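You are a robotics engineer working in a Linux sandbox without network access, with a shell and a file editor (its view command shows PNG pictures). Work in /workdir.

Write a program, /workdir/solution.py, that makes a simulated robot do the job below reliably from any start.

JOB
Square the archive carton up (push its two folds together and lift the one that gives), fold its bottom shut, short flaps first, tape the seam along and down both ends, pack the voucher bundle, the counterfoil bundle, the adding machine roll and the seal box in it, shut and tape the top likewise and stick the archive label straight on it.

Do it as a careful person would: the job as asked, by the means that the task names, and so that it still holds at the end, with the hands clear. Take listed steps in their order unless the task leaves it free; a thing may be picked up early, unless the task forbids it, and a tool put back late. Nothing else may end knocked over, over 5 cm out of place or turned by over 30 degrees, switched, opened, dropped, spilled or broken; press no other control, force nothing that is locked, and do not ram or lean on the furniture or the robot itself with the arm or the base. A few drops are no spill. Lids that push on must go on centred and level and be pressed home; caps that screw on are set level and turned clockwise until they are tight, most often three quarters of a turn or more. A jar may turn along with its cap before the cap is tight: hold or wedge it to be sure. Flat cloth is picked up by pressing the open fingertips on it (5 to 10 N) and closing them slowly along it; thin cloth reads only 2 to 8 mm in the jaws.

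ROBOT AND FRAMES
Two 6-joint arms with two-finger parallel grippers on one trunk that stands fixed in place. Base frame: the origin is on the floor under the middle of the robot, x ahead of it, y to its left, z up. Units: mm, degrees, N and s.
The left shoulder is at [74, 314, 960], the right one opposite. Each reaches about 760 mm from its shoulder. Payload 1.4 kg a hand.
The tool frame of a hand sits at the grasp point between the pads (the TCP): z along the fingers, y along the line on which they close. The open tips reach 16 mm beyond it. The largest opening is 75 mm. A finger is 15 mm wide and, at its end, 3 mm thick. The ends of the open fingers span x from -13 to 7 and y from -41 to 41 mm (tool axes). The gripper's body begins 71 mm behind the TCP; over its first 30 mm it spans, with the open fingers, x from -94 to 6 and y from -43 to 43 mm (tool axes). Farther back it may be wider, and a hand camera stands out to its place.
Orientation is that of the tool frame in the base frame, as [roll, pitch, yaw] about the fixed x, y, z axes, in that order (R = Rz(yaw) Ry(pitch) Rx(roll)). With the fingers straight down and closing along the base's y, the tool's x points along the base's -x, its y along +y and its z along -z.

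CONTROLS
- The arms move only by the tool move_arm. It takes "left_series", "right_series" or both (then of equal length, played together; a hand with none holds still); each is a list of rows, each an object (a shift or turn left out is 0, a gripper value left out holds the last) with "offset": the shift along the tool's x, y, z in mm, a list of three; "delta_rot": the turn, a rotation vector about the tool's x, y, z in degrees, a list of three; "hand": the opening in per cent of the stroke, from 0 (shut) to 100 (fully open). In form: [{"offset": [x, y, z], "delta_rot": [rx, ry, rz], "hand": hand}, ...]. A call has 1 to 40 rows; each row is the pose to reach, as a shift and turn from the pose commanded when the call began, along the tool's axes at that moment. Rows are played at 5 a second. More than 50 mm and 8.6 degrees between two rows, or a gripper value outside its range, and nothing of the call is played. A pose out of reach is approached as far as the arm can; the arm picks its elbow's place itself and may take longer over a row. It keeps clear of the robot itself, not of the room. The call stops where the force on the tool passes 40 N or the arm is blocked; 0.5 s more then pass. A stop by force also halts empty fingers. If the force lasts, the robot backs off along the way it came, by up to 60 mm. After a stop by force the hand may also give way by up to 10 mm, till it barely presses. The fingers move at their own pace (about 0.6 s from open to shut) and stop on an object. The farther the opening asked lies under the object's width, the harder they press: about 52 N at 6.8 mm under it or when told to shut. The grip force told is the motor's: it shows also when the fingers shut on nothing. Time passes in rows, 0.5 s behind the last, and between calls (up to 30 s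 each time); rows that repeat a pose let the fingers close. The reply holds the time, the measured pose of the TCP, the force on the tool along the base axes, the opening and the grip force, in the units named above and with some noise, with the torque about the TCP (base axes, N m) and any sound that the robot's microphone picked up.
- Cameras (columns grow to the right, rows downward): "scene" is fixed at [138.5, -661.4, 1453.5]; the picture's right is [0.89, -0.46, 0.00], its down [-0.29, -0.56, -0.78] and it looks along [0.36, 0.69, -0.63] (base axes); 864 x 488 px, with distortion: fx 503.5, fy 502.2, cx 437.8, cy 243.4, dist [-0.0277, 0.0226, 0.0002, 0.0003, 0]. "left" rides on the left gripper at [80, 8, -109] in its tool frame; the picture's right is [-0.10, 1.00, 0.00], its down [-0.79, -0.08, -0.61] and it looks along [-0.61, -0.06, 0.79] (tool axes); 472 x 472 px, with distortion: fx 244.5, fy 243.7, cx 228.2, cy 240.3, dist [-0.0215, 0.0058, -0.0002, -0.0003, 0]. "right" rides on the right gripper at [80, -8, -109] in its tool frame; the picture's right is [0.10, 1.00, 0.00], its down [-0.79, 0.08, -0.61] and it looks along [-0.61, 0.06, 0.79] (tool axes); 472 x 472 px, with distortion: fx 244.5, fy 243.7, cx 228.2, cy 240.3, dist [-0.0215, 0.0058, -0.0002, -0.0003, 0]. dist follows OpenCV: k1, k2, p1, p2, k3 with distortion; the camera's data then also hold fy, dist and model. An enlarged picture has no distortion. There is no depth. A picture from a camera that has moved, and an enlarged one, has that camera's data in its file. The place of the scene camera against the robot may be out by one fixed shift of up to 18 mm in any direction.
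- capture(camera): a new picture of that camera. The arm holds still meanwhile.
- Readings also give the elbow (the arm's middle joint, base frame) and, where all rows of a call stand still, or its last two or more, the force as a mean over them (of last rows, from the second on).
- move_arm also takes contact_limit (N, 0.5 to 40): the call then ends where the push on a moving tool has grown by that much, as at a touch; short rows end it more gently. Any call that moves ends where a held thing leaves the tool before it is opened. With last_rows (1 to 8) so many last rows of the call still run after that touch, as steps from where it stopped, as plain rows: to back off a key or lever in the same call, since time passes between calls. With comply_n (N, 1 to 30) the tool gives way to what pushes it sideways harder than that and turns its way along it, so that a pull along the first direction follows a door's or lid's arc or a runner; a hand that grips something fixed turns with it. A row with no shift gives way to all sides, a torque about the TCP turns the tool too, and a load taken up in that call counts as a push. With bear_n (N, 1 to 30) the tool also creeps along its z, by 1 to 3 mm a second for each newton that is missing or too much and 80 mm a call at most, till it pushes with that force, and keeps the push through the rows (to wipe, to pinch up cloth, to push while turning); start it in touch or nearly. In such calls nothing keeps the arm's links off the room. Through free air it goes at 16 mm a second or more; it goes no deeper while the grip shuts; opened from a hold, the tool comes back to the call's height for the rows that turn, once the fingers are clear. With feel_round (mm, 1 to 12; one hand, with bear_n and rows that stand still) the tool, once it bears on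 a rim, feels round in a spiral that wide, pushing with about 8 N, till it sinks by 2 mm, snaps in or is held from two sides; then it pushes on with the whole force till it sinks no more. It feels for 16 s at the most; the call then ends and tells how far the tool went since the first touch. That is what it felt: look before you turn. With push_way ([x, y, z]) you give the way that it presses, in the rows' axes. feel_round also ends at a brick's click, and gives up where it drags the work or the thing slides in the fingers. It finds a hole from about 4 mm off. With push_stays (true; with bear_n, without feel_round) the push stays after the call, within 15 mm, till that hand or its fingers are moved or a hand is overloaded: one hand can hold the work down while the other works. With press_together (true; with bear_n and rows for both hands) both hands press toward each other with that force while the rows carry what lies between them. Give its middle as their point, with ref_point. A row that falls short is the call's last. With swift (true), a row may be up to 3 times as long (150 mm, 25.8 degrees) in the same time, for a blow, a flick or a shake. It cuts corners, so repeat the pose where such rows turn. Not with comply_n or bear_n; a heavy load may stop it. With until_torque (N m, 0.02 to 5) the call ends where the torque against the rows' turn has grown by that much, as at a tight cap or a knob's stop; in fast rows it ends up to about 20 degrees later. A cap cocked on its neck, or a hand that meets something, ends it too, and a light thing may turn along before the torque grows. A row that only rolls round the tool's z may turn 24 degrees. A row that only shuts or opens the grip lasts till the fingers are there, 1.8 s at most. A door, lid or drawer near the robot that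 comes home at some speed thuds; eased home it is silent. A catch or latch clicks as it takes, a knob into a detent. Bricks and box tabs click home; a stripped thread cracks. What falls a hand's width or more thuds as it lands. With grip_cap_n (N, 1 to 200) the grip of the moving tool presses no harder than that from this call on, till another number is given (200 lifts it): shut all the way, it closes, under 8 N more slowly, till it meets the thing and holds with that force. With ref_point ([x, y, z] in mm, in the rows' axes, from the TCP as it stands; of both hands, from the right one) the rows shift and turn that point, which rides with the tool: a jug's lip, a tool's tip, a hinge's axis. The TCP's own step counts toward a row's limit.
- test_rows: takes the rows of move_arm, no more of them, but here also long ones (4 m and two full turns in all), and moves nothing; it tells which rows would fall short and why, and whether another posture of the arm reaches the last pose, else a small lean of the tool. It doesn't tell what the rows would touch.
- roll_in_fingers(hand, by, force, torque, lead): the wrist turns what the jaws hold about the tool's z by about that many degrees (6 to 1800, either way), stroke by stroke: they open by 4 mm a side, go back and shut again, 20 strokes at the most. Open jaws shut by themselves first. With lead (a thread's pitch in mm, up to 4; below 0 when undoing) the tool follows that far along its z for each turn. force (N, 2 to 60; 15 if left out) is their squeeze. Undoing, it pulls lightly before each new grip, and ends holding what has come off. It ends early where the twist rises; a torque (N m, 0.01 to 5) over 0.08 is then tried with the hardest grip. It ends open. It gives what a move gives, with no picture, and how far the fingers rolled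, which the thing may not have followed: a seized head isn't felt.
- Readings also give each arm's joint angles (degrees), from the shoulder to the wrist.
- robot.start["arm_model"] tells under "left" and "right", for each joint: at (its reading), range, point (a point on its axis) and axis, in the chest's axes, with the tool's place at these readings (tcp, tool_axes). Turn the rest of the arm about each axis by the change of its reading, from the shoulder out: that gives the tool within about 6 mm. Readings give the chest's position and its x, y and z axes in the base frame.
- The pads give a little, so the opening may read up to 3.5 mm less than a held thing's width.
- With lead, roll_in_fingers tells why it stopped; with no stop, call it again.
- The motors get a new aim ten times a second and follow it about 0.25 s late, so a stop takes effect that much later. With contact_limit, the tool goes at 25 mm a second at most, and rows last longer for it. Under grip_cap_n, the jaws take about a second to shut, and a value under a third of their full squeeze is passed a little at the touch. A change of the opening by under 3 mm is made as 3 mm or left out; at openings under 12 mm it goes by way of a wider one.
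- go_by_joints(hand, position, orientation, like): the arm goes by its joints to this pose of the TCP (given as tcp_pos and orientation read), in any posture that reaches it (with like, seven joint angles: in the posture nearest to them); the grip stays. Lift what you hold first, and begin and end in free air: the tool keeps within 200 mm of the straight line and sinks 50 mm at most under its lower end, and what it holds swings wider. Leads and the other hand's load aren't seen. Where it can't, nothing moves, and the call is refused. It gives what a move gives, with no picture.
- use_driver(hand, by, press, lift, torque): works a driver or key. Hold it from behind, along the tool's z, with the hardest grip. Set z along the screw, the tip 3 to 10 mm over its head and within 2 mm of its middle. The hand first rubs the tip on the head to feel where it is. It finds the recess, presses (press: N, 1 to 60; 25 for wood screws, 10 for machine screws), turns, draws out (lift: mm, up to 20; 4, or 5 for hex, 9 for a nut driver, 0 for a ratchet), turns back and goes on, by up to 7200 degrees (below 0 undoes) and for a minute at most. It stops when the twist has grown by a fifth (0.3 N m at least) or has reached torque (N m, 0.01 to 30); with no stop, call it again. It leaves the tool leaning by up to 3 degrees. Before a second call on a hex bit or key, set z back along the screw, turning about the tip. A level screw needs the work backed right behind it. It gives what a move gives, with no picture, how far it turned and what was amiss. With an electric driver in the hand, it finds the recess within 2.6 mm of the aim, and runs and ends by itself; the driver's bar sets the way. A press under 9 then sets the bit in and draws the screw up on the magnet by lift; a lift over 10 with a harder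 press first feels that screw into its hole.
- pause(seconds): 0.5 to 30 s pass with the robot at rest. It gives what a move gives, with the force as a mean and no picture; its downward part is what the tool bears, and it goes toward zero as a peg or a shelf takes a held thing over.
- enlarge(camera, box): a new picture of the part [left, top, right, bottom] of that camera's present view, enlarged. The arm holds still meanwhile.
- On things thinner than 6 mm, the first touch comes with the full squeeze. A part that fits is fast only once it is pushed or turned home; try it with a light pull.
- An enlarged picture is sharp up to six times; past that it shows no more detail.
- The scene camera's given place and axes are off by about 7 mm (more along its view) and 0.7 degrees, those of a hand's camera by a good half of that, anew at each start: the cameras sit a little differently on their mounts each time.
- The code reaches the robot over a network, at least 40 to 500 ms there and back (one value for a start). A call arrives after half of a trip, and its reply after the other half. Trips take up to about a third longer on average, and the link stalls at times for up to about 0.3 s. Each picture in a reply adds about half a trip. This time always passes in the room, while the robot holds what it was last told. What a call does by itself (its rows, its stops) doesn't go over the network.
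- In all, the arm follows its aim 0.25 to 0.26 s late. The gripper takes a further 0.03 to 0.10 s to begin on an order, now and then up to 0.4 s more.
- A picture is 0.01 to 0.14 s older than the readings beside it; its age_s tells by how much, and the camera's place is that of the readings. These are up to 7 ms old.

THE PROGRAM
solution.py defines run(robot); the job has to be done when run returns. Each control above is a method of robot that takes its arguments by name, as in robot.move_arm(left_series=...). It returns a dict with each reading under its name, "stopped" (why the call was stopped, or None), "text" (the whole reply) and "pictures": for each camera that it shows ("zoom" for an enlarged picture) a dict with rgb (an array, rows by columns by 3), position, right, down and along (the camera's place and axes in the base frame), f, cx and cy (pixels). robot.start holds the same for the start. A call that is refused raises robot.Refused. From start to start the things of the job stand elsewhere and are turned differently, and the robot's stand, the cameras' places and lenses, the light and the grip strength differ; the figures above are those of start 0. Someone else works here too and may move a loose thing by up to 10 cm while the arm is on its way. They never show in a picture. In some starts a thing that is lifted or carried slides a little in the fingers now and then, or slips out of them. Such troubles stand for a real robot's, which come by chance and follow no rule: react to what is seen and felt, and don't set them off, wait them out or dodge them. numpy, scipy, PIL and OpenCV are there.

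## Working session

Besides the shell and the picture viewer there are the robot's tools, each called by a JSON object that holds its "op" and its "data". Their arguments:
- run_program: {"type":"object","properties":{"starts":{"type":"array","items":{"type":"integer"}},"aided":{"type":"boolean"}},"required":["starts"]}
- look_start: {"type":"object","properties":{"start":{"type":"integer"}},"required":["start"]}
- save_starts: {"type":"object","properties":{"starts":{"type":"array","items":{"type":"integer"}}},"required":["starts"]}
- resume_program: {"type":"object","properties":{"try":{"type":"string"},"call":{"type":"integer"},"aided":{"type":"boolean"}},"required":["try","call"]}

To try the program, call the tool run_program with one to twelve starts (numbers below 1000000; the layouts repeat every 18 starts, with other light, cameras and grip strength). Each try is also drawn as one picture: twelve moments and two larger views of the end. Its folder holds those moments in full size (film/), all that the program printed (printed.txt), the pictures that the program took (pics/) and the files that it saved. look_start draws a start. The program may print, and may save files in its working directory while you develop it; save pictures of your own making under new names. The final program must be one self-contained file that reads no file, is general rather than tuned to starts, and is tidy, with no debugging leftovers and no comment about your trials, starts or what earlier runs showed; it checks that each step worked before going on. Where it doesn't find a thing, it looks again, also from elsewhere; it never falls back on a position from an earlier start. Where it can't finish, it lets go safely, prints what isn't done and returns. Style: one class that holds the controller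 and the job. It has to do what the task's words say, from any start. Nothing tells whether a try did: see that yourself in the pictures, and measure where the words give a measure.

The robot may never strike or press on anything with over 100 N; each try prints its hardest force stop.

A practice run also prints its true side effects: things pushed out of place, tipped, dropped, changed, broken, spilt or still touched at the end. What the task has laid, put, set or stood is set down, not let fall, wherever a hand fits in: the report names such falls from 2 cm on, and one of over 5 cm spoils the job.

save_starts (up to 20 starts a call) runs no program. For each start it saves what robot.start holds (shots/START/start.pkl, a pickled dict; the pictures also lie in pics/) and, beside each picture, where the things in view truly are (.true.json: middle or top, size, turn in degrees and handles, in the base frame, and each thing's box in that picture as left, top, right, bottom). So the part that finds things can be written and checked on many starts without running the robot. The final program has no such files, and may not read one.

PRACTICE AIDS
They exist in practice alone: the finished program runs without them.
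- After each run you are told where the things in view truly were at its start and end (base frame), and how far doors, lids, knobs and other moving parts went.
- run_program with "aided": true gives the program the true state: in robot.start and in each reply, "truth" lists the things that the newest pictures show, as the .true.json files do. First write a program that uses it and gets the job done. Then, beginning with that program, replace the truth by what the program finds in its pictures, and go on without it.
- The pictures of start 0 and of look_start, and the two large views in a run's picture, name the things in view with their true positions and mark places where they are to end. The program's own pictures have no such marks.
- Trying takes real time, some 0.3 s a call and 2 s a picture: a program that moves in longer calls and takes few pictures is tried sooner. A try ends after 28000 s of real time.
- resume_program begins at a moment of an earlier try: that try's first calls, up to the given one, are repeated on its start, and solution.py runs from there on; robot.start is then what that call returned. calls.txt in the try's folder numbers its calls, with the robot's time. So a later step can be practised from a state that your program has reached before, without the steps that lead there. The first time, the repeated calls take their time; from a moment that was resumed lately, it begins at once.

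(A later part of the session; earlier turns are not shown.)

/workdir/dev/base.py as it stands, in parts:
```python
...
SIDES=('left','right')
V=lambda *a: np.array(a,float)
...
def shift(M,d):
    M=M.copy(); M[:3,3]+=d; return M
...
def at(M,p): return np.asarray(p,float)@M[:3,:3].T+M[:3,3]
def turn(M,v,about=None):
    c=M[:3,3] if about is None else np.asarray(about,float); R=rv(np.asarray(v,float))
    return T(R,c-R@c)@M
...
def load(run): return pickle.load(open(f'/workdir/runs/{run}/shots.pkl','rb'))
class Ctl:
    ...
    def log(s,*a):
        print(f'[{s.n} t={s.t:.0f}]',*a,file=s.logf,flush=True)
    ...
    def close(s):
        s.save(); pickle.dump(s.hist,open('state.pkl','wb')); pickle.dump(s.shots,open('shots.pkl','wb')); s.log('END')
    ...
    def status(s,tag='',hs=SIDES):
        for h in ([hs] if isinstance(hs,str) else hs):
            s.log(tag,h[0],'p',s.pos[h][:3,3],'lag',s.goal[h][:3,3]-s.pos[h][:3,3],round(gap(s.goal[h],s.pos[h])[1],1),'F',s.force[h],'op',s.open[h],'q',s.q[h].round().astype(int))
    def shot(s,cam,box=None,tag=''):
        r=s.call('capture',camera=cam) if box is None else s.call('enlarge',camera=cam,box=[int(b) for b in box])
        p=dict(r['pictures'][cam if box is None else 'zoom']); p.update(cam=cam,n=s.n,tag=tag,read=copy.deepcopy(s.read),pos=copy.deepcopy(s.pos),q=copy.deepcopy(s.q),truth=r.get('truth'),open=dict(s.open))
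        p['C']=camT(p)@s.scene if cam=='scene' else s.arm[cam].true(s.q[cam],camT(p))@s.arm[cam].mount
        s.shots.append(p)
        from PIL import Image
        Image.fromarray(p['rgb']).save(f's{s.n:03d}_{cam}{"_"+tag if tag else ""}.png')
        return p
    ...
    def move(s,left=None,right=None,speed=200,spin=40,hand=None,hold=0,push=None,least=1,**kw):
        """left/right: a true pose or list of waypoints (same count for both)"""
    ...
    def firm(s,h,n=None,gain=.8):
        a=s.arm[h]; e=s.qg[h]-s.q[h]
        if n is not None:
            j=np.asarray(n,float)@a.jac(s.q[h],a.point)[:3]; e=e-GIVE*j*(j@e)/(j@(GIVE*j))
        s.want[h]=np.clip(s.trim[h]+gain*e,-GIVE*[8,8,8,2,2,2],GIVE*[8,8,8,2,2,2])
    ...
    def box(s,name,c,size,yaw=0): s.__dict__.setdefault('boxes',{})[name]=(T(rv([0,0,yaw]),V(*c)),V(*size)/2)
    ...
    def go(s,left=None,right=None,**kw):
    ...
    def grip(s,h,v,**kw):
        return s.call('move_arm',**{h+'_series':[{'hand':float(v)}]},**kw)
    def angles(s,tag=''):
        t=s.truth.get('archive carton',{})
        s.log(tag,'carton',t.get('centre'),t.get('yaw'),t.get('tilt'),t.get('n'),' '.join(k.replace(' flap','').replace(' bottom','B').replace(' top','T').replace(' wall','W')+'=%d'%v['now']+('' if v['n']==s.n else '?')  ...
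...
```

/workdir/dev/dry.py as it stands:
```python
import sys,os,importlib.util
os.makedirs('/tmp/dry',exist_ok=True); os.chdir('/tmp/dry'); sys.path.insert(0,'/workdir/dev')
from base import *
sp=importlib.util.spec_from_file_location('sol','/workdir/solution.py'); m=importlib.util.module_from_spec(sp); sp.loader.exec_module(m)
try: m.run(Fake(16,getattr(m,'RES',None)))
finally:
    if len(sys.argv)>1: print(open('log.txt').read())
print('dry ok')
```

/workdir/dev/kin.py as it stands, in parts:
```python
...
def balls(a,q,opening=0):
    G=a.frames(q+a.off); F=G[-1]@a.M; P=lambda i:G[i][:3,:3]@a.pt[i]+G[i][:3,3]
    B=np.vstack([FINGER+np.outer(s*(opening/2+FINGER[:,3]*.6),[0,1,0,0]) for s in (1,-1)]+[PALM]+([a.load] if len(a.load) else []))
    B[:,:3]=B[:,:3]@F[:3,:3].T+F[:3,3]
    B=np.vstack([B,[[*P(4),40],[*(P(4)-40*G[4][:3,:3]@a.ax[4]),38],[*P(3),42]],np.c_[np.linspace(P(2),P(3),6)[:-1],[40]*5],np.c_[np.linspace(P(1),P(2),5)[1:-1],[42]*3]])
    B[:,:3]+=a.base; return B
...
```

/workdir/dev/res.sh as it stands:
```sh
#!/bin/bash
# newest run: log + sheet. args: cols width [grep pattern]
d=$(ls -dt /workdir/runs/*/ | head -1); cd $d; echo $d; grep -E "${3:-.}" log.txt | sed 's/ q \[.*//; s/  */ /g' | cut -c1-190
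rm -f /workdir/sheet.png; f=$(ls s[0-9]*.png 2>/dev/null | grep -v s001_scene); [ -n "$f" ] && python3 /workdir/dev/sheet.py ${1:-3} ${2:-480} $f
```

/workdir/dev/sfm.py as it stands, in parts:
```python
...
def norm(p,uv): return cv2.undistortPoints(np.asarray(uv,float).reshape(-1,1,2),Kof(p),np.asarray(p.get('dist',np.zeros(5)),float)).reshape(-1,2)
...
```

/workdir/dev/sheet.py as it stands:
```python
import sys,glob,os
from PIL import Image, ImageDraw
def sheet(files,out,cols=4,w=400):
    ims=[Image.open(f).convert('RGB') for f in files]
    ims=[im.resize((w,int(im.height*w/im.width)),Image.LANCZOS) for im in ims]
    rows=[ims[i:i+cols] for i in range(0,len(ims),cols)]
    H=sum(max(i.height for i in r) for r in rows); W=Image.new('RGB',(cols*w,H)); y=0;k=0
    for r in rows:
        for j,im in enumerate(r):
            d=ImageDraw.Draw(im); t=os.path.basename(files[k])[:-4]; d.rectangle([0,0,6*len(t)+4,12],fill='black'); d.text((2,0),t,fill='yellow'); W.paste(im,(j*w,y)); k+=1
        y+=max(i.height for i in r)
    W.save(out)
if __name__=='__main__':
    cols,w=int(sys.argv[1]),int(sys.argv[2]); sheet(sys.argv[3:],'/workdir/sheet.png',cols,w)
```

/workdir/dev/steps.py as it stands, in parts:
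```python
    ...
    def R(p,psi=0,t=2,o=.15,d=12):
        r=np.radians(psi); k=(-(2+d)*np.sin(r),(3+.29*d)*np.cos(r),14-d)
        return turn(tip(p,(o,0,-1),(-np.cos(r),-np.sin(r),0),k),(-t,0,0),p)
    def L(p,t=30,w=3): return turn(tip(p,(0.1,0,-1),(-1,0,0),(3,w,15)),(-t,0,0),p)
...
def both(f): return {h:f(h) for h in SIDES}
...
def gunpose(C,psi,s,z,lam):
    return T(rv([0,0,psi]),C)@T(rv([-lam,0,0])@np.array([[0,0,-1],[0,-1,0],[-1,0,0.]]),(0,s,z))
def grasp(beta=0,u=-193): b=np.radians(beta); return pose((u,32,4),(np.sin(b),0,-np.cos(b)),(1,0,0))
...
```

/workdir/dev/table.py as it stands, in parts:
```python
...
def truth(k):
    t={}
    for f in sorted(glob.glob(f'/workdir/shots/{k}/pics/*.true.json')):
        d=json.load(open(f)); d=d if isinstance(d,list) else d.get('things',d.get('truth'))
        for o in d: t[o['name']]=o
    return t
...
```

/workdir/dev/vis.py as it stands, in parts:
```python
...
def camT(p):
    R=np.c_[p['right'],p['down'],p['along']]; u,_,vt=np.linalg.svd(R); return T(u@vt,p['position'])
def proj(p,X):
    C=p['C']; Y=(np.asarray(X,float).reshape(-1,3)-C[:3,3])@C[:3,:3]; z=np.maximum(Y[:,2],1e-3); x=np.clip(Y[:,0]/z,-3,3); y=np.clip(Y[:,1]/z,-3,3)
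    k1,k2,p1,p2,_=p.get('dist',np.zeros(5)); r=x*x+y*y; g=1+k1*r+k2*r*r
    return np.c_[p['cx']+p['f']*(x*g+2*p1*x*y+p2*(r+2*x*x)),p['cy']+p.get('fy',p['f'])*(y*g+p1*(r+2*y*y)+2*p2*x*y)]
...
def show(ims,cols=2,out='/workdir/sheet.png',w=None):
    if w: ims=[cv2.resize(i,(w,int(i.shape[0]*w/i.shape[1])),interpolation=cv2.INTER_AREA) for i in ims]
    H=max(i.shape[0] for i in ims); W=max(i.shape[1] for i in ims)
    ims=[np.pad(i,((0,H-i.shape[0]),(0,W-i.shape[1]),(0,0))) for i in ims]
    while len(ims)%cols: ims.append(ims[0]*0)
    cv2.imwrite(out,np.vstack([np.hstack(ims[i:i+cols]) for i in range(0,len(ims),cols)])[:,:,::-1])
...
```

```bash
cd /workdir
cat >> dev/steps.py <<'E'
def ori(az,lean,roll=0): return rv([0,0,az])@rv([0,-lean,0])@np.diag([-1.,1,-1])@rv([0,0,roll])
def tp(R,p,k=(0,0,14)): return T(R,np.asarray(p,float)-R@V(*k))
def frame(C,psi,z=0): return T(rv([0,0,psi]),(C[0],C[1],z))
def boxat(c):
    t=c.truth['archive carton']; psi=t['yaw']+90; return V(*t['centre'][:2],0)+rv([0,0,psi])@V(76,0,0),psi
def swivel(c,C,p0,p1,top):
    if p1>p0: L={'left':lambda o:tp(ori(-100,36,-10),(80+o,85,-32)),'right':lambda o:tp(ori(15,25,0),(-82-o,-85,-32))}
    else: L={'left':lambda o:tp(ori(-60,25,-25),(55,119+o,-32)),'right':lambda o:tp(ori(25,22,20),(-55,-117-o,-32))}
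    c.box('carton',frame(C,0,750+(top+48-750)/2)[:3,3],(156,230,top+48-750),p0)
    c.go(**both(lambda h:shift(frame(C,p0,top)@L[h](22),(0,0,60))),hand={'left':0,'right':0}); del c.boxes['carton']
    c.move(**both(lambda h:[frame(C,p0,top)@L[h](o) for o in (18,3)]),speed=100)
    c.move(**both(lambda h:[frame(C,p,top)@L[h](0) for p in np.linspace(p0,p1,7)]),speed=60); c.status('turned'); c.angles()
    c.move(**both(lambda h:[frame(C,p1,top)@L[h](20),shift(frame(C,p1,top)@L[h](30),(0,0,70))])); c.angles()
E
cat > solution.py <<'E'
import sys
sys.path.insert(0,'/workdir/dev')
from steps import *
RES=('041_start16',56)
def run(robot):
    c=Ctl(robot,RES)
    try:
        C=V(418,-26,0); top=918.5
        swivel(c,C,1,50,top)
        psi=50
        if not isinstance(robot,Fake): c.shot('scene'); C,psi=boxat(c)
        K=frame(C,psi,top); c.log(C,psi)
        S=lambda z,y=50:K@tp(ori(-90,48),(0,y,z),(4,0,14))
        c.box('carton',C+V(0,0,858),(156,230,216),psi)
        G0=T(np.array([[0,1,0],[-1,0,0],[0,0,1.]]),V(510,-613,791)); g=G0@grasp()
        c.go(left=S(75),right=shift(g,(0,0,70)),hand={'left':80,'right':55})
        del c.boxes['carton']
        c.move(right=g,speed=80); c.grip('right',0)
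        c.move(left=S(32),speed=60,push={'left':(0,0,-3)})
        c.move(left=S(2),speed=40,push={'left':(0,0,-14)}); c.status('straddle','left'); c.angles()
        c.box('carton',C+V(0,0,835),(156,230,170),psi)
        GT=grasp(); a=c.arm['right']; a.weight=3.9; a.com=at(inv(GT),(-125,45,0)); a.point=at(inv(GT),(0,0,0))
        c.move(right=[shift(g,(0,0,40)),turn(shift(g,(-10,0,130)),(0,-25,0))],speed=100)
        del c.boxes['gun']; a.load=np.c_[at(inv(GT),[(0,0,-12),(0,0,12),(-12,24,0),(-105,57,0),(-240,32,0),(-280,32,0),(-50,20,0)]),[16,16,14,54,20,20,26]]
        c.go(right=gunpose(C,psi,-165,900,-8)@GT); c.status('there','right'); c.angles()
        c.shot('left'); c.shot('right'); c.shot('scene')
    finally: c.close()
E
python3 dev/dry.py v 2>&1 | grep -E "NEAR|dry|Error| q " | cut -c1-30,70-170
```

```text
  File "/workdir/dev/dry.py", 
    raise RuntimeError(f'unrea}')
RuntimeError: unreachable left5.  88.  56. -68.]
```

```bash
cd /workdir; python3 - <<'E'
s=open('dev/steps.py').read()
s=s.replace("def swivel(","""EDGES=np.vstack([np.linspace(V(*a)*(1,s,1),V(*b)*(1,s,1),40) for s in (1,-1) for a,b in (((7,3,15),(7,20,-60)),((-2,3,14),(-57,12,-40)))])
def touch(R,p,n,out=0):
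    \"\"\"shut fingers with the tip at p (z below the top edge), moved along n till they just touch the wall\"\"\"
    M=tp(R,p); P=at(M,EDGES); n=V(*n); return shift(M,n*(out-((P-p)@n)[P[:,2]<0].min()))
def swivel(""")
s=s.replace("lambda o:tp(ori(-100,36,-10),(80+o,85,-32)),'right':lambda o:tp(ori(15,25,0),(-82-o,-85,-32))","lambda o:touch(ori(-75,36,-15),V(77,80,-28),(1,0,0),o),'right':lambda o:touch(ori(15,30,0),V(-77,-85,-28),(-1,0,0),o)")
s=s.replace("lambda o:tp(ori(-60,25,-25),(55,119+o,-32)),'right':lambda o:tp(ori(25,22,20),(-55,-117-o,-32))","lambda o:touch(ori(-60,28,-25),V(55,113,-28),(0,1,0),o),'right':lambda o:touch(ori(15,22,15),V(-55,-113,-28),(0,-1,0),o)")
open('dev/steps.py','w').write(s)
E
python3 dev/dry.py v 2>&1 | grep -E "NEAR|dry|Error| q " | sed 's/lag.*op/op/'| cut -c1-170
```

```text
[59 t=10] turned l p [410.6 102.1 901.8] op 0.0 q [ 30   7 121  13  94  17]
[59 t=10] turned r p [ 424.  -154.   902.6] op 0.0 q [ 17  16 105  38  70 -40]
[65 t=21] straddle l p [322.7  59.  860.8] op 60.0 q [ 46   7 128  13  95   2]
[67 t=29] there r p [ 587.3 -172.6 1117.9] op 0.0 q [  0  18 101 -35  41  12]
dry ok
```

{"op": "resume_program", "data": {"try": "041_start16", "call": 56, "aided": true}}

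```text
start 16: the program ran to its end; ended at 221 s after 15 calls; force stops 0; side effects: tape gun is still touched; archive carton back bottom is still touched; archive carton front bottom is still touched; picture: runs/053_start16/film.png
truly, at the start (base frame, mm): archive carton middle [480.0, -10.0, 752.0], turned -90.0 degrees; voucher bundle middle [394.0, 282.0, 776.0], turned -99.0 degrees; archive carton inside top [440.0, -10.0, 828.0], turned -90.0 degrees; counterfoil bundle middle [590.0, 251.0, 774.0], turned -99.0 degrees; adding machine roll middle [499.0, 310.0, 781.0], turned -99.0 degrees; seal box middle [485.0, 223.0, 777.0], turned -99.0 degrees; archive label middle [413.0, -400.0, 837.0], turned -90.0 degrees; label feeder middle [439.0, -400.0, 799.0], turned -90.0 degrees; tape board middle [495.0, -470.0, 764.0], turned -90.0 degrees; red tape gun middle [559.0, -472.0, 791.0], turned -90.0 degrees; archive carton right bottom flap middle [400.0, -195.0, 754.0], turned to -0.0 degrees (shut 90.0, open 0.0); archive carton back bottom flap middle [396.0, -160.0, 761.0], turned to 0.0 degrees (shut 90.0, open 0.0); goods board middle [495.0, 266.0, 764.0], turned -99.0 degrees; archive carton back wall middle [480.0, -160.0, 761.0], turned to 178.0 degrees (shut 90.0, open 0.0)
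truly, at the end (base frame, mm): archive carton middle [370.0, -80.0, 871.0], turned -44.0 degrees; voucher bundle middle [394.0, 282.0, 776.0], turned -99.0 degrees; archive carton inside top [423.0, -25.0, 911.0], turned -44.0 degrees; counterfoil bundle middle [590.0, 251.0, 774.0], turned -99.0 degrees; adding machine roll middle [499.0, 310.0, 781.0], turned -99.0 degrees; seal box middle [485.0, 223.0, 777.0], turned -99.0 degrees; archive label middle [413.0, -400.0, 837.0], turned -90.0 degrees; archive carton left bottom flap middle [372.0, 23.0, 912.0], turned to 91.7 degrees (shut 90.0, open 0.0); archive carton front bottom flap middle [396.0, -53.0, 917.0], turned to 90.3 degrees (shut 90.0, open 0.0); archive carton back bottom flap middle [455.0, -2.0, 917.0], turned to 90.3 degrees (shut 90.0, open 0.0); archive carton left wall middle [346.0, 51.0, 871.0], turned to 87.4 degrees (shut 90.0, open 0.0); red tape gun middle [585.0, -182.0, 1033.0], turned 136.0 degrees; archive carton back wall middle [482.0, 26.0, 871.0], turned to 92.6 degrees (shut 90.0, open 0.0); archive carton right bottom flap middle [480.0, -78.0, 913.0], turned to 90.2 degrees (shut 90.0, open 0.0); archive carton left top flap middle [346.0, 51.0, 792.0], turned to -0.0 degrees (shut 90.0, open 0.0); archive carton front top flap middle [370.0, -80.0, 788.0], turned to 0.9 degrees (shut 90.0, open 0.0)
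truly, parts that move: archive carton right bottom flap turns from 90 (shut) to 0 (open) degrees: -0 at the start, -0 to 90.2 on the way, 90.2 at the end; archive carton back bottom flap turns from 90 (shut) to 0 (open) degrees: 0 at the start, 0 to 90.3 on the way, 90.3 at the end; archive carton back wall turns from 90 (shut) to 0 (open) degrees: 178 at the start, 92.6 to 178 on the way, 92.6 at the end; archive carton front bottom flap turns from 90 (shut) to 0 (open) degrees: 51 at the start, 51 to 90.3 on the way, 90.3 at the end; archive carton left bottom flap turns from 90 (shut) to 0 (open) degrees: 91.7 at the start, 91.7 to 91.7 on the way, 91.7 at the end; archive carton left wall turns from 90 (shut) to 0 (open) degrees: 87.4 at the start, 87.4 to 87.4 on the way, 87.4 at the end; archive carton right wall turns from 90 (shut) to 0 (open) degrees: 87.4 at the start, 87.4 to 87.4 on the way, 87.4 at the end; archive carton left top flap turns from 90 (shut) to 0 (open) degrees: -0 at the start, -0 to -0 on the way, -0 at the end
```

```bash
cd /workdir; bash dev/res.sh 4 400 | grep -v NEAR | cut -c1-150
```

```text
/workdir/runs/053_start16/
[59 t=198] turned l p [413.3 105.2 901.3] lag [-2.7 -3.2 0.5] 0.7 F [ 0.8 0.9 -0.7] op 0.0
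[59 t=198] turned r p [ 422.8 -156.3 902.1] lag [1.2 2.3 0.5] 0.7 F [2.4 0.6 1. ] op 0.0
[59 t=198] carton [370.0, -80.0, 871.0] -44.0 90 59 backB=50 backT=0? backW=92 frontB=51 frontT=1 leftB=91 leftT=0 leftW=87 rightB=90 rightT=0? rightW
[60 t=199] carton [370.0, -80.0, 871.0] -44.0 90 60 backB=50 backT=0? backW=92 frontB=51 frontT=1 leftB=91 leftT=0 leftW=87 rightB=90 rightT=0? rightW
[61 t=199] [422.8 -25.3 0. ] 46.0
[66 t=211] straddle l p [379.1 12.7 931.8] lag [2.2 2.1 1. ] 0.9 F [ 0.7 -0.4 13.3] op 59.8
[66 t=211] carton [370.0, -80.0, 871.0] -44.0 90 66 backB=90 backT=0? backW=92 frontB=90 frontT=1? leftB=91 leftT=0? leftW=87 rightB=90 rightT=0? righ
[68 t=219] there r p [ 578.8 -184. 1084.3] lag [2. 0.5 2.2] 1.8 F [ 0.2 0. -2.6] op 21.8
[68 t=219] carton [370.0, -80.0, 871.0] -44.0 90 68 backB=90 backT=0? backW=92 frontB=90 frontT=0 leftB=91 leftT=0 leftW=87 rightB=90 rightT=0? rightW
[71 t=219] END
```

View /workdir/sheet.png

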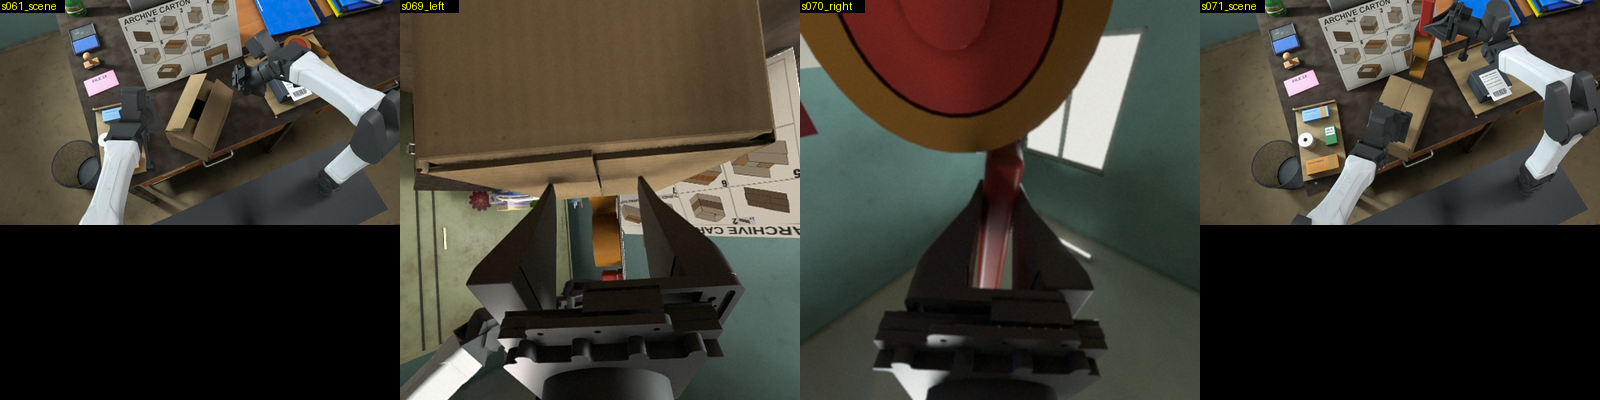

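```bash
cd /workdir
cat > solution.py <<'E'
import sys
sys.path.insert(0,'/workdir/dev')
from steps import *
RES=('053_start16',68)
def run(robot):
    c=Ctl(robot,RES)
    try:
        C=V(422.8,-25.3,0); psi=46; top=918.5; K=frame(C,psi,top); R=K[:3,:3]; GT=grasp(); Y,Z=R[:,1],R[:,2]
        def to(s,z,lam,F,n=None,look=0):
            c.firm('right',n); c.move(right=gunpose(C,psi,s,top+z,lam)@GT,speed=40,spin=20,push={'right':R@V(0,*F)},least=3)
            M=inv(K)@c.pos['right']@inv(GT); b=boxat(c); c.log((s,z,lam),'roller',M[:3,3],'u',M[:3,0]*57.3,'box',b[0]-C,b[1])
            if look: c.shot('left')
        to(-140,-50,-8,(0,0)); to(-135,-50,-8,(0,0)); to(-124,-50,-8,(4,0))
        for z in (-33,-16,0): to(-124,z,-8,(4,0),Y)
        to(-120,14,-4,(1.5,0),Y); to(-105,15.5,0,(1.5,-1)); to(-95,12.5,0,(1.5,-6))
        for s in (-65,-35,-5): to(s,12.5,0,(1,-6),Z)
        H=lambda z:K@tp(ori(-140,45,52),(58,40,z))
        c.move(left=shift(c.goal['left'],R@V(20,20,30)),push={'left':(0,0,0)},hand={'left':0})
        c.move(left=H(25)); c.move(left=H(1),push={'left':(0,0,-15)},speed=50); c.status('hold','left')
        for s,lam in ((25,3),(55,8),(82,15),(106,22)): to(s,12.5,lam,(0.5,-6),Z)
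        to(116,14,26,(0,0)); to(129,6,32,(0,0)); to(129,-6,38,(0,0)); to(125,-8,40,(-4,0),look=1)
        for z in (-22,-36,-48): to(125,z,43,(-4,0),Y)
        c.shot('left'); to(125,-48,36,(-3,0),Y); to(126,-47,28,(-3,0),Y,1); to(131,-44,20,(-1,0),look=1)
    finally: c.close()
E
python3 dev/dry.py v 2>&1 | grep -E "NEAR h|NEAR l|dry|Error| q " | sed 's/lag.*op/op/'| cut -c1-170
```

```text
[83 t=25] hold l p [442.7  47.8 944.6] op 0.0 q [  25   16  103   34   51 -112]
[85 t=29] NEAR hands -20
[86 t=31] NEAR hands -27
[87 t=33] NEAR hands -23
[88 t=34] NEAR hands -15
[89 t=36] NEAR hands -14
[90 t=38] NEAR hands -16
[92 t=39] NEAR hands -19
[93 t=40] NEAR hands -20
[94 t=42] NEAR hands -20
[96 t=43] NEAR hands -26
[97 t=45] NEAR hands -29
[99 t=46] NEAR hands -28
dry ok
```

```bash
cd /workdir; for r in -52 -20 ; do sed -i -E "s/ori\(-140,45,-?[0-9]+\)/ori(-140,45,$r)/" solution.py; python3 dev/dry.py v 2>&1 | grep -E "NEAR h|NEAR l|dry|Error| q " | sed 's/lag.*op/op/'| cut -c1-170 | tr '\n' ' '; echo; done
```

```text
[83 t=23] hold l p [466.6  40.5 961.5] op 0.0 q [ 22  30  79  41  51 -15] dry ok 
[83 t=23] hold l p [458.   42.3 960.2] op 0.0 q [ 24  25  84  40  51 -44] [84 t=25] NEAR hands -3 [85 t=27] NEAR hands -10 [86 t=29] NEAR hands -7 dry ok 
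```

```bash
cd /workdir; sed -i -E "s/ori\(-140,45,-?[0-9]+\)/ori(-140,45,-55)/" solution.py
```

```text
(no output)
```

{"op": "resume_program", "data": {"try": "053_start16", "call": 68, "aided": true}}

```text
start 16: the program ran to its end; ended at 271 s after 33 calls; force stops 0; side effects: tape gun is still touched; archive carton back bottom is still touched; picture: runs/054_start16/film.png
truly, at the start (base frame, mm): archive carton middle [480.0, -10.0, 752.0], turned -90.0 degrees; voucher bundle middle [394.0, 282.0, 776.0], turned -99.0 degrees; archive carton inside top [440.0, -10.0, 828.0], turned -90.0 degrees; counterfoil bundle middle [590.0, 251.0, 774.0], turned -99.0 degrees; adding machine roll middle [499.0, 310.0, 781.0], turned -99.0 degrees; seal box middle [485.0, 223.0, 777.0], turned -99.0 degrees; archive label middle [413.0, -400.0, 837.0], turned -90.0 degrees; label feeder middle [439.0, -400.0, 799.0], turned -90.0 degrees; tape board middle [495.0, -470.0, 764.0], turned -90.0 degrees; red tape gun middle [559.0, -472.0, 791.0], turned -90.0 degrees; archive carton right bottom flap middle [400.0, -195.0, 754.0], turned to -0.0 degrees (shut 90.0, open 0.0); archive carton back bottom flap middle [396.0, -160.0, 761.0], turned to 0.0 degrees (shut 90.0, open 0.0); goods board middle [495.0, 266.0, 764.0], turned -99.0 degrees; archive carton back wall middle [480.0, -160.0, 761.0], turned to 178.0 degrees (shut 90.0, open 0.0)
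truly, at the end (base frame, mm): archive carton middle [374.0, -78.0, 872.0], turned -42.0 degrees; voucher bundle middle [394.0, 282.0, 776.0], turned -99.0 degrees; archive carton inside top [425.0, -20.0, 912.0], turned -42.0 degrees; counterfoil bundle middle [590.0, 251.0, 774.0], turned -99.0 degrees; seal box middle [485.0, 223.0, 777.0], turned -99.0 degrees; archive label middle [413.0, -400.0, 837.0], turned -90.0 degrees; archive carton back bottom flap middle [455.0, 4.0, 918.0], turned to 90.3 degrees (shut 90.0, open 0.0); archive carton left bottom flap middle [371.0, 25.0, 912.0], turned to 91.7 degrees (shut 90.0, open 0.0); red tape gun middle [331.0, 68.0, 1050.0], turned -43.0 degrees; archive carton back wall middle [481.0, 33.0, 872.0], turned to 92.6 degrees (shut 90.0, open 0.0); archive carton left wall middle [344.0, 52.0, 871.0], turned to 87.4 degrees (shut 90.0, open 0.0); archive carton front bottom flap middle [399.0, -49.0, 918.0], turned to 90.4 degrees (shut 90.0, open 0.0); archive carton right bottom flap middle [483.0, -70.0, 914.0], turned to 90.6 degrees (shut 90.0, open 0.0); archive carton back top flap middle [481.0, 32.0, 789.0], turned to 1.3 degrees (shut 90.0, open 0.0); archive carton left top flap middle [344.0, 51.0, 791.0], turned to -0.0 degrees (shut 90.0, open 0.0); archive carton right wall middle [511.0, -97.0, 873.0], turned to 87.4 degrees (shut 90.0, open 0.0)
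truly, parts that move: archive carton right bottom flap turns from 90 (shut) to 0 (open) degrees: -0 at the start, -0 to 90.6 on the way, 90.6 at the end; archive carton back bottom flap turns from 90 (shut) to 0 (open) degrees: 0 at the start, 0 to 90.3 on the way, 90.3 at the end; archive carton back wall turns from 90 (shut) to 0 (open) degrees: 178 at the start, 92.6 to 178 on the way, 92.6 at the end; archive carton front bottom flap turns from 90 (shut) to 0 (open) degrees: 51 at the start, 51 to 90.4 on the way, 90.4 at the end; archive carton left bottom flap turns from 90 (shut) to 0 (open) degrees: 91.7 at the start, 91.7 to 91.7 on the way, 91.7 at the end; archive carton left wall turns from 90 (shut) to 0 (open) degrees: 87.4 at the start, 87.4 to 87.4 on the way, 87.4 at the end; archive carton right wall turns from 90 (shut) to 0 (open) degrees: 87.4 at the start, 87.4 to 87.4 on the way, 87.4 at the end; archive carton left top flap turns from 90 (shut) to 0 (open) degrees: -0 at the start, -0 to -0 on the way, -0 at the end
```

```bash
cd /workdir; bash dev/res.sh 4 400 | grep -v NEAR | cut -c1-150
```

```text
/workdir/runs/054_start16/
[69 t=221] (-140, -50, -8) roller [ -0.6 -138.1 -52.3] u [ 0.1 8.3 -56.7] box [-0. -0. 0.] 46.0
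[70 t=222] (-135, -50, -8) roller [ 0.8 -135.6 -53.2] u [ -0.3 8.3 -56.7] box [-0. -0. 0.] 46.0
[71 t=224] (-124, -50, -8) roller [ 1.1 -123.4 -49.1] u [ 0.2 7.9 -56.7] box [-0.9 5.7 0. ] 49.0
[72 t=225] move_arm ['heard: rip']
[72 t=225] (-124, -33, -8) roller [ -0.9 -123.4 -37.2] u [ 0.1 8. -56.7] box [-0.9 5.7 0. ] 49.0
[73 t=227] (-124, -16, -8) roller [ -1.9 -123.4 -16. ] u [ -0.2 8.1 -56.7] box [-1.9 5.7 0. ] 49.0
[74 t=228] move_arm ['heard: rip, rip']
[74 t=228] (-124, 0, -8) roller [ -0.1 -119.4 3.8] u [ 0.1 8.9 -56.6] box [-0.9 5.7 0. ] 49.0
[75 t=230] (-120, 14, -4) roller [ -4.3 -101.9 11.7] u [ -1.3 6.5 -56.9] box [-0.9 5.7 0. ] 49.0
[76 t=232] (-105, 15.5, 0) roller [ -3.6 -98.9 11.7] u [ -0.8 1. -57.3] box [-0.9 5.7 0. ] 49.0
[77 t=233] (-95, 12.5, 0) roller [ 1.1 -97.8 9.9] u [ -0. -0.4 -57.3] box [-0.9 5.7 0. ] 49.0
[78 t=235] move_arm ['heard: rip']
[78 t=235] (-65, 12.5, 0) roller [ -0.8 -76.8 10.4] u [ -0.2 -1.8 -57.3] box [-0.9 5.7 0. ] 49.0
[79 t=236] move_arm ['heard: rip']
[79 t=236] (-35, 12.5, 0) roller [ -0.5 -38.1 11.1] u [ -0.1 -0.5 -57.3] box [-0.9 5.7 0. ] 49.0
[80 t=238] move_arm ['heard: rip']
[80 t=238] (-5, 12.5, 0) roller [-1.1 -5.9 11.3] u [ -0.2 -0.3 -57.3] box [-0.9 5.7 0. ] 49.0
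[83 t=243] hold l p [429.3 58.3 930.5] lag [ 5.8 -4.2 -1.1] 2.2 F [ 1.1 1.7 17.9] op 0.0
[84 t=245] move_arm ['heard: rip']
[84 t=245] (25, 12.5, 3) roller [-0.8 21.6 11.6] u [ -0.2 -3.1 -57.2] box [-1.9 4.7 0. ] 49.0
[85 t=247] move_arm ['heard: rip']
[85 t=247] (55, 12.5, 8) roller [-0.1 55.8 12.3] u [ -0.1 -7.9 -56.8] box [-1.9 4.7 0. ] 49.0
[86 t=250] move_arm ['heard: rip']
[86 t=250] (82, 12.5, 15) roller [-1.8 82.2 12.5] u [ 0.1 -14.7 -55.4] box [-1.9 4.7 0. ] 49.0
[87 t=252] move_arm ['heard: rip']
[87 t=252] (106, 12.5, 22) roller [ -0.6 106.8 12.9] u [ 0. -21.2 -53.2] box [-1.9 4.7 0. ] 49.0
[88 t=253] (116, 14, 26) roller [ 1.8 117. 18.1] u [ 0.5 -24.7 -51.7] box [-1.9 4.7 0. ] 49.0
[89 t=255] move_arm ['the left forearm leant on something, up to 5 N']
[89 t=255] (129, 6, 32) roller [ 1.4 114.4 20. ] u [ -0.2 -27.6 -50.2] box [-1.9 4.7 0. ] 49.0
[90 t=257] move_arm ['the left forearm leant on something, up to 13 N']
[90 t=257] (129, -6, 38) roller [ 9.4 112.4 22.6] u [ 0.7 -29.4 -49.2] box [-0.9 5.7 0. ] 49.0
[91 t=258] move_arm ['the left forearm leant on something, up to 15 N', 'heard: rip']
[91 t=258] (125, -8, 40) roller [ 0.6 104.5 12.9] u [ 1.5 -44.9 -35.5] box [-0.9 5.7 0. ] 49.0
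[93 t=260] move_arm ['the left upper arm leant on something, up to 5 N']
[93 t=260] (125, -22, 43) roller [ 5.9 103.2 10.2] u [ 1.9 -45. -35.4] box [-0.9 5.7 0. ] 49.0
[94 t=262] move_arm ['the left upper arm leant on something, up to 4 N']
[94 t=262] (125, -36, 43) roller [ 9.9 104.7 5.4] u [ 2.1 -44.1 -36.5] box [-0.9 5.7 0. ] 49.0
[95 t=263] (125, -48, 43) roller [ 16.1 104. 0.3] u [ 3.2 -42.9 -37.9] box [-0.9 5.7 0. ] 49.0
[97 t=266] move_arm ['heard: rip']
[97 t=266] (125, -48, 36) roller [18.5 99.3 -3.4] u [ 3.7 -38.4 -42.4] box [-0.9 5.7 0. ] 49.0
[98 t=268] move_arm STOP ['stopped in row 4 (right hand): the arm was blocked; the commanded pose is now the measured one']
[98 t=268] (126, -47, 28) roller [27.9 89.6 14.6] u [ 6.4 -30.9 -47.8] box [-0.9 5.7 0. ] 49.0
[100 t=270] move_arm ['heard: snap']
[100 t=270] (131, -44, 20) roller [ 14. 122.3 -18.3] u [ 2.8 -19.7 -53.7] box [2.1 3.8 0. ] 48.0
[101 t=270] END
```

View /workdir/sheet.png

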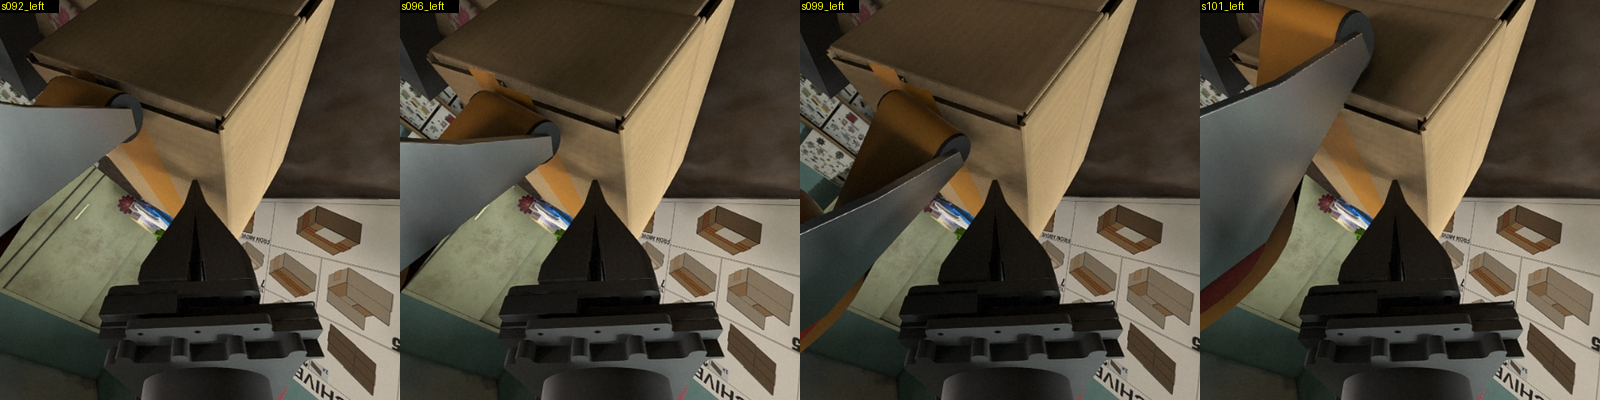

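```bash
cd /workdir; ls runs/054_start16/film; python3 - <<'E'
import sys; sys.path.insert(0,'/workdir/dev')
from steps import *
H=pickle.load(open('/workdir/runs/054_start16/state.pkl','rb'))
for n in (88,89,90,93):
    d=H[n]; B={h:d['arm'][h].balls(d['q'][h],d['open'][h]) for h in SIDES}; P,Q=B['left'],B['right']
    D=np.linalg.norm(P[:,None,:3]-Q[None,:,:3],axis=2)-P[:,3:]-Q[:,3]
    print(n,d['q']['left'],d['force']['left'],d['force']['right'])
    for k in np.argsort(D.ravel())[:3]:
        i,j=np.unravel_index(k,D.shape); print('  ',i,j,D[i,j].round(),P[i],Q[j])
print(P[30:])
E
python3 dev/sheet.py 2 780 $(ls runs/054_start16/film/* | sed -n '9p;12p')
```

```text
00_186s.png
01_198s.png
02_198s.png
03_209s.png
04_221s.png
05_221s.png
06_233s.png
07_233s.png
08_245s.png
09_258s.png
10_258s.png
11_271s.png
88 [ 20.8  32.1  81.9  49.   49.2 -14.4] [ 0.1  1.3 16.7] [ 0.2  0.2 -3.7]
   22 33 32.0 [ 425.6   91.2 1011.4   17. ] [ 344.3   54.1 1063.5   54. ]
   19 33 46.0 [ 452.7   75.4 1024.7   17. ] [ 344.3   54.1 1063.5   54. ]
   35 34 49.0 [ 317.8  210.6 1170.2   40. ] [ 284.7  107.  1175.4   20. ]
89 [ 20.7  32.1  81.9  48.9  49.  -14.4] [ 0.   1.5 14.9] [ 1.8 -5.7 -4. ]
   22 33 40.0 [ 426.    91.6 1011.7   17. ] [ 336.9   52.4 1064.9   54. ]
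   35 34 47.0 [ 317.9  211.  1170.2   40. ] [ 276.5  112.9 1172.3   20. ]
   34 35 47.0 [ 271.3  228.1 1179.    40. ] [ 262.5  125.6 1207.6   20. ]
90 [ 20.4  32.1  82.1  48.7  48.7 -14.4] [-0.5 -0.1 14.7] [  3.8 -11.9  -2.1]
   34 35 41.0 [ 271.6  229.2 1178.8   40. ] [ 257.1  132.4 1205.5   20. ]
   22 33 42.0 [ 426.8   93.2 1011.2   17. ] [ 335.7   56.3 1066.7   54. ]
   35 34 44.0 [ 318.3  212.3 1169.9   40. ] [ 272.4  119.2 1171.    20. ]
93 [ 20.3  32.1  82.1  48.6  48.5 -14.3] [-0.8  1.9 16. ] [-1.1 -4.   6.6]
   40 35 14.0 [ 191.8  258.1 1132.    42. ] [ 203.   182.7 1136.1   20. ]
   33 35 25.0 [ 225.   246.2 1187.8   40. ] [ 203.   182.7 1136.1   20. ]
   34 35 34.0 [ 271.8  229.5 1178.8   40. ] [ 203.   182.7 1136.1   20. ]
[[ 512.7  143.3 1081.8   40. ]
 [ 476.3  156.3 1071.5   38. ]
 [ 458.7  162.6 1143.1   42. ]
 [ 225.   246.2 1187.8   40. ]
 [ 271.8  229.5 1178.8   40. ]
 [ 318.5  212.8 1169.9   40. ]
 [ 365.2  196.  1161.    40. ]
 [ 412.   179.3 1152.    40. ]
 [ 125.4  281.9 1020.4   42. ]
 [ 158.6  270.  1076.2   42. ]
 [ 191.8  258.1 1132.    42. ]]
```

View /workdir/sheet.png

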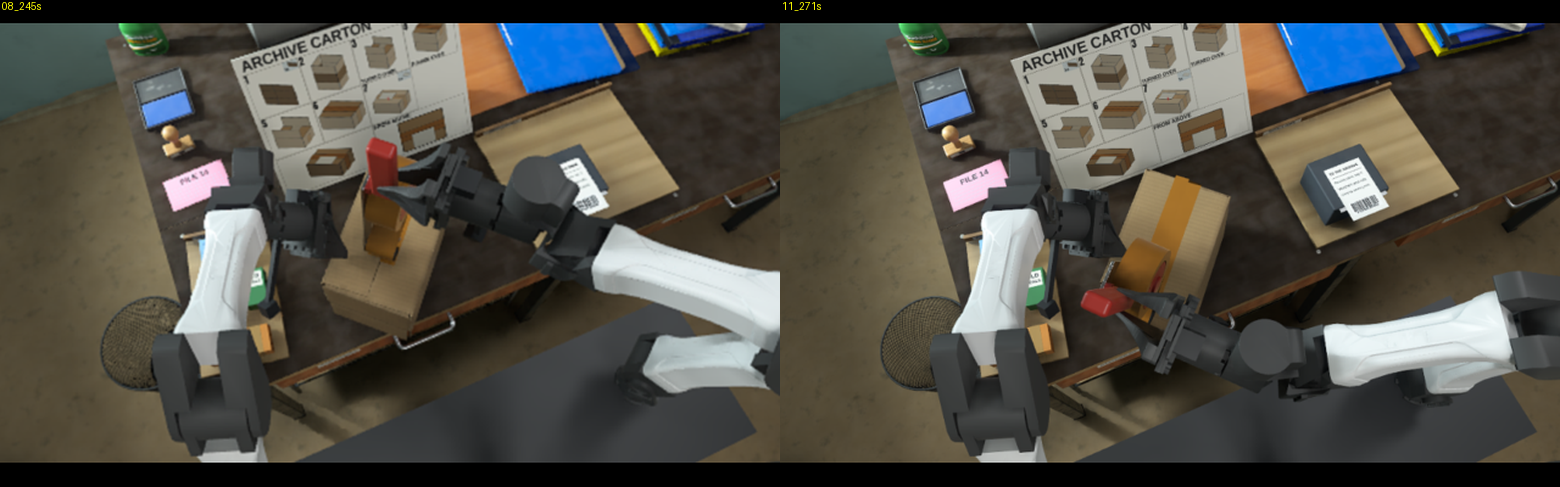

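```bash
cd /workdir; cat > /tmp/ov.py <<'E'
import sys; sys.path.insert(0,'/workdir/dev')
from steps import *
ims=[]
def ov(p,Bs,crop):
    im=(255*(p['rgb']/255.)**.6).astype(np.uint8); im=cv2.resize(im,None,fx=2,fy=2)
    for B in Bs:
        for b in B:
            d=(b[:3]-p['C'][:3,3])@p['C'][:3,2]
            if d>50: cv2.circle(im,tuple((proj(p,b[:3])[0]*2).astype(int).tolist()),int(2*p['f']*b[3]/d),(255,0,255),1)
    x,y,w=crop; return cv2.resize(im[2*y:2*y+2*w,2*x:2*x+2*w],(760,760))
for k,crop in ((3,(260,110,260)),(15,(400,40,445))):
    st=pickle.load(open(f'/workdir/shots/{k}/start.pkl','rb')); p=dict(st['pictures']['scene']); p['C']=camT(p)
    ims.append(ov(p,[Arm(st,h).balls(np.array(st[h+'_joint angles'])[[0,1,3,4,5,6]],75)[16:] for h in SIDES],crop))
show(ims,2)
E
python3 /tmp/ov.py
```

```text
(no output)
```

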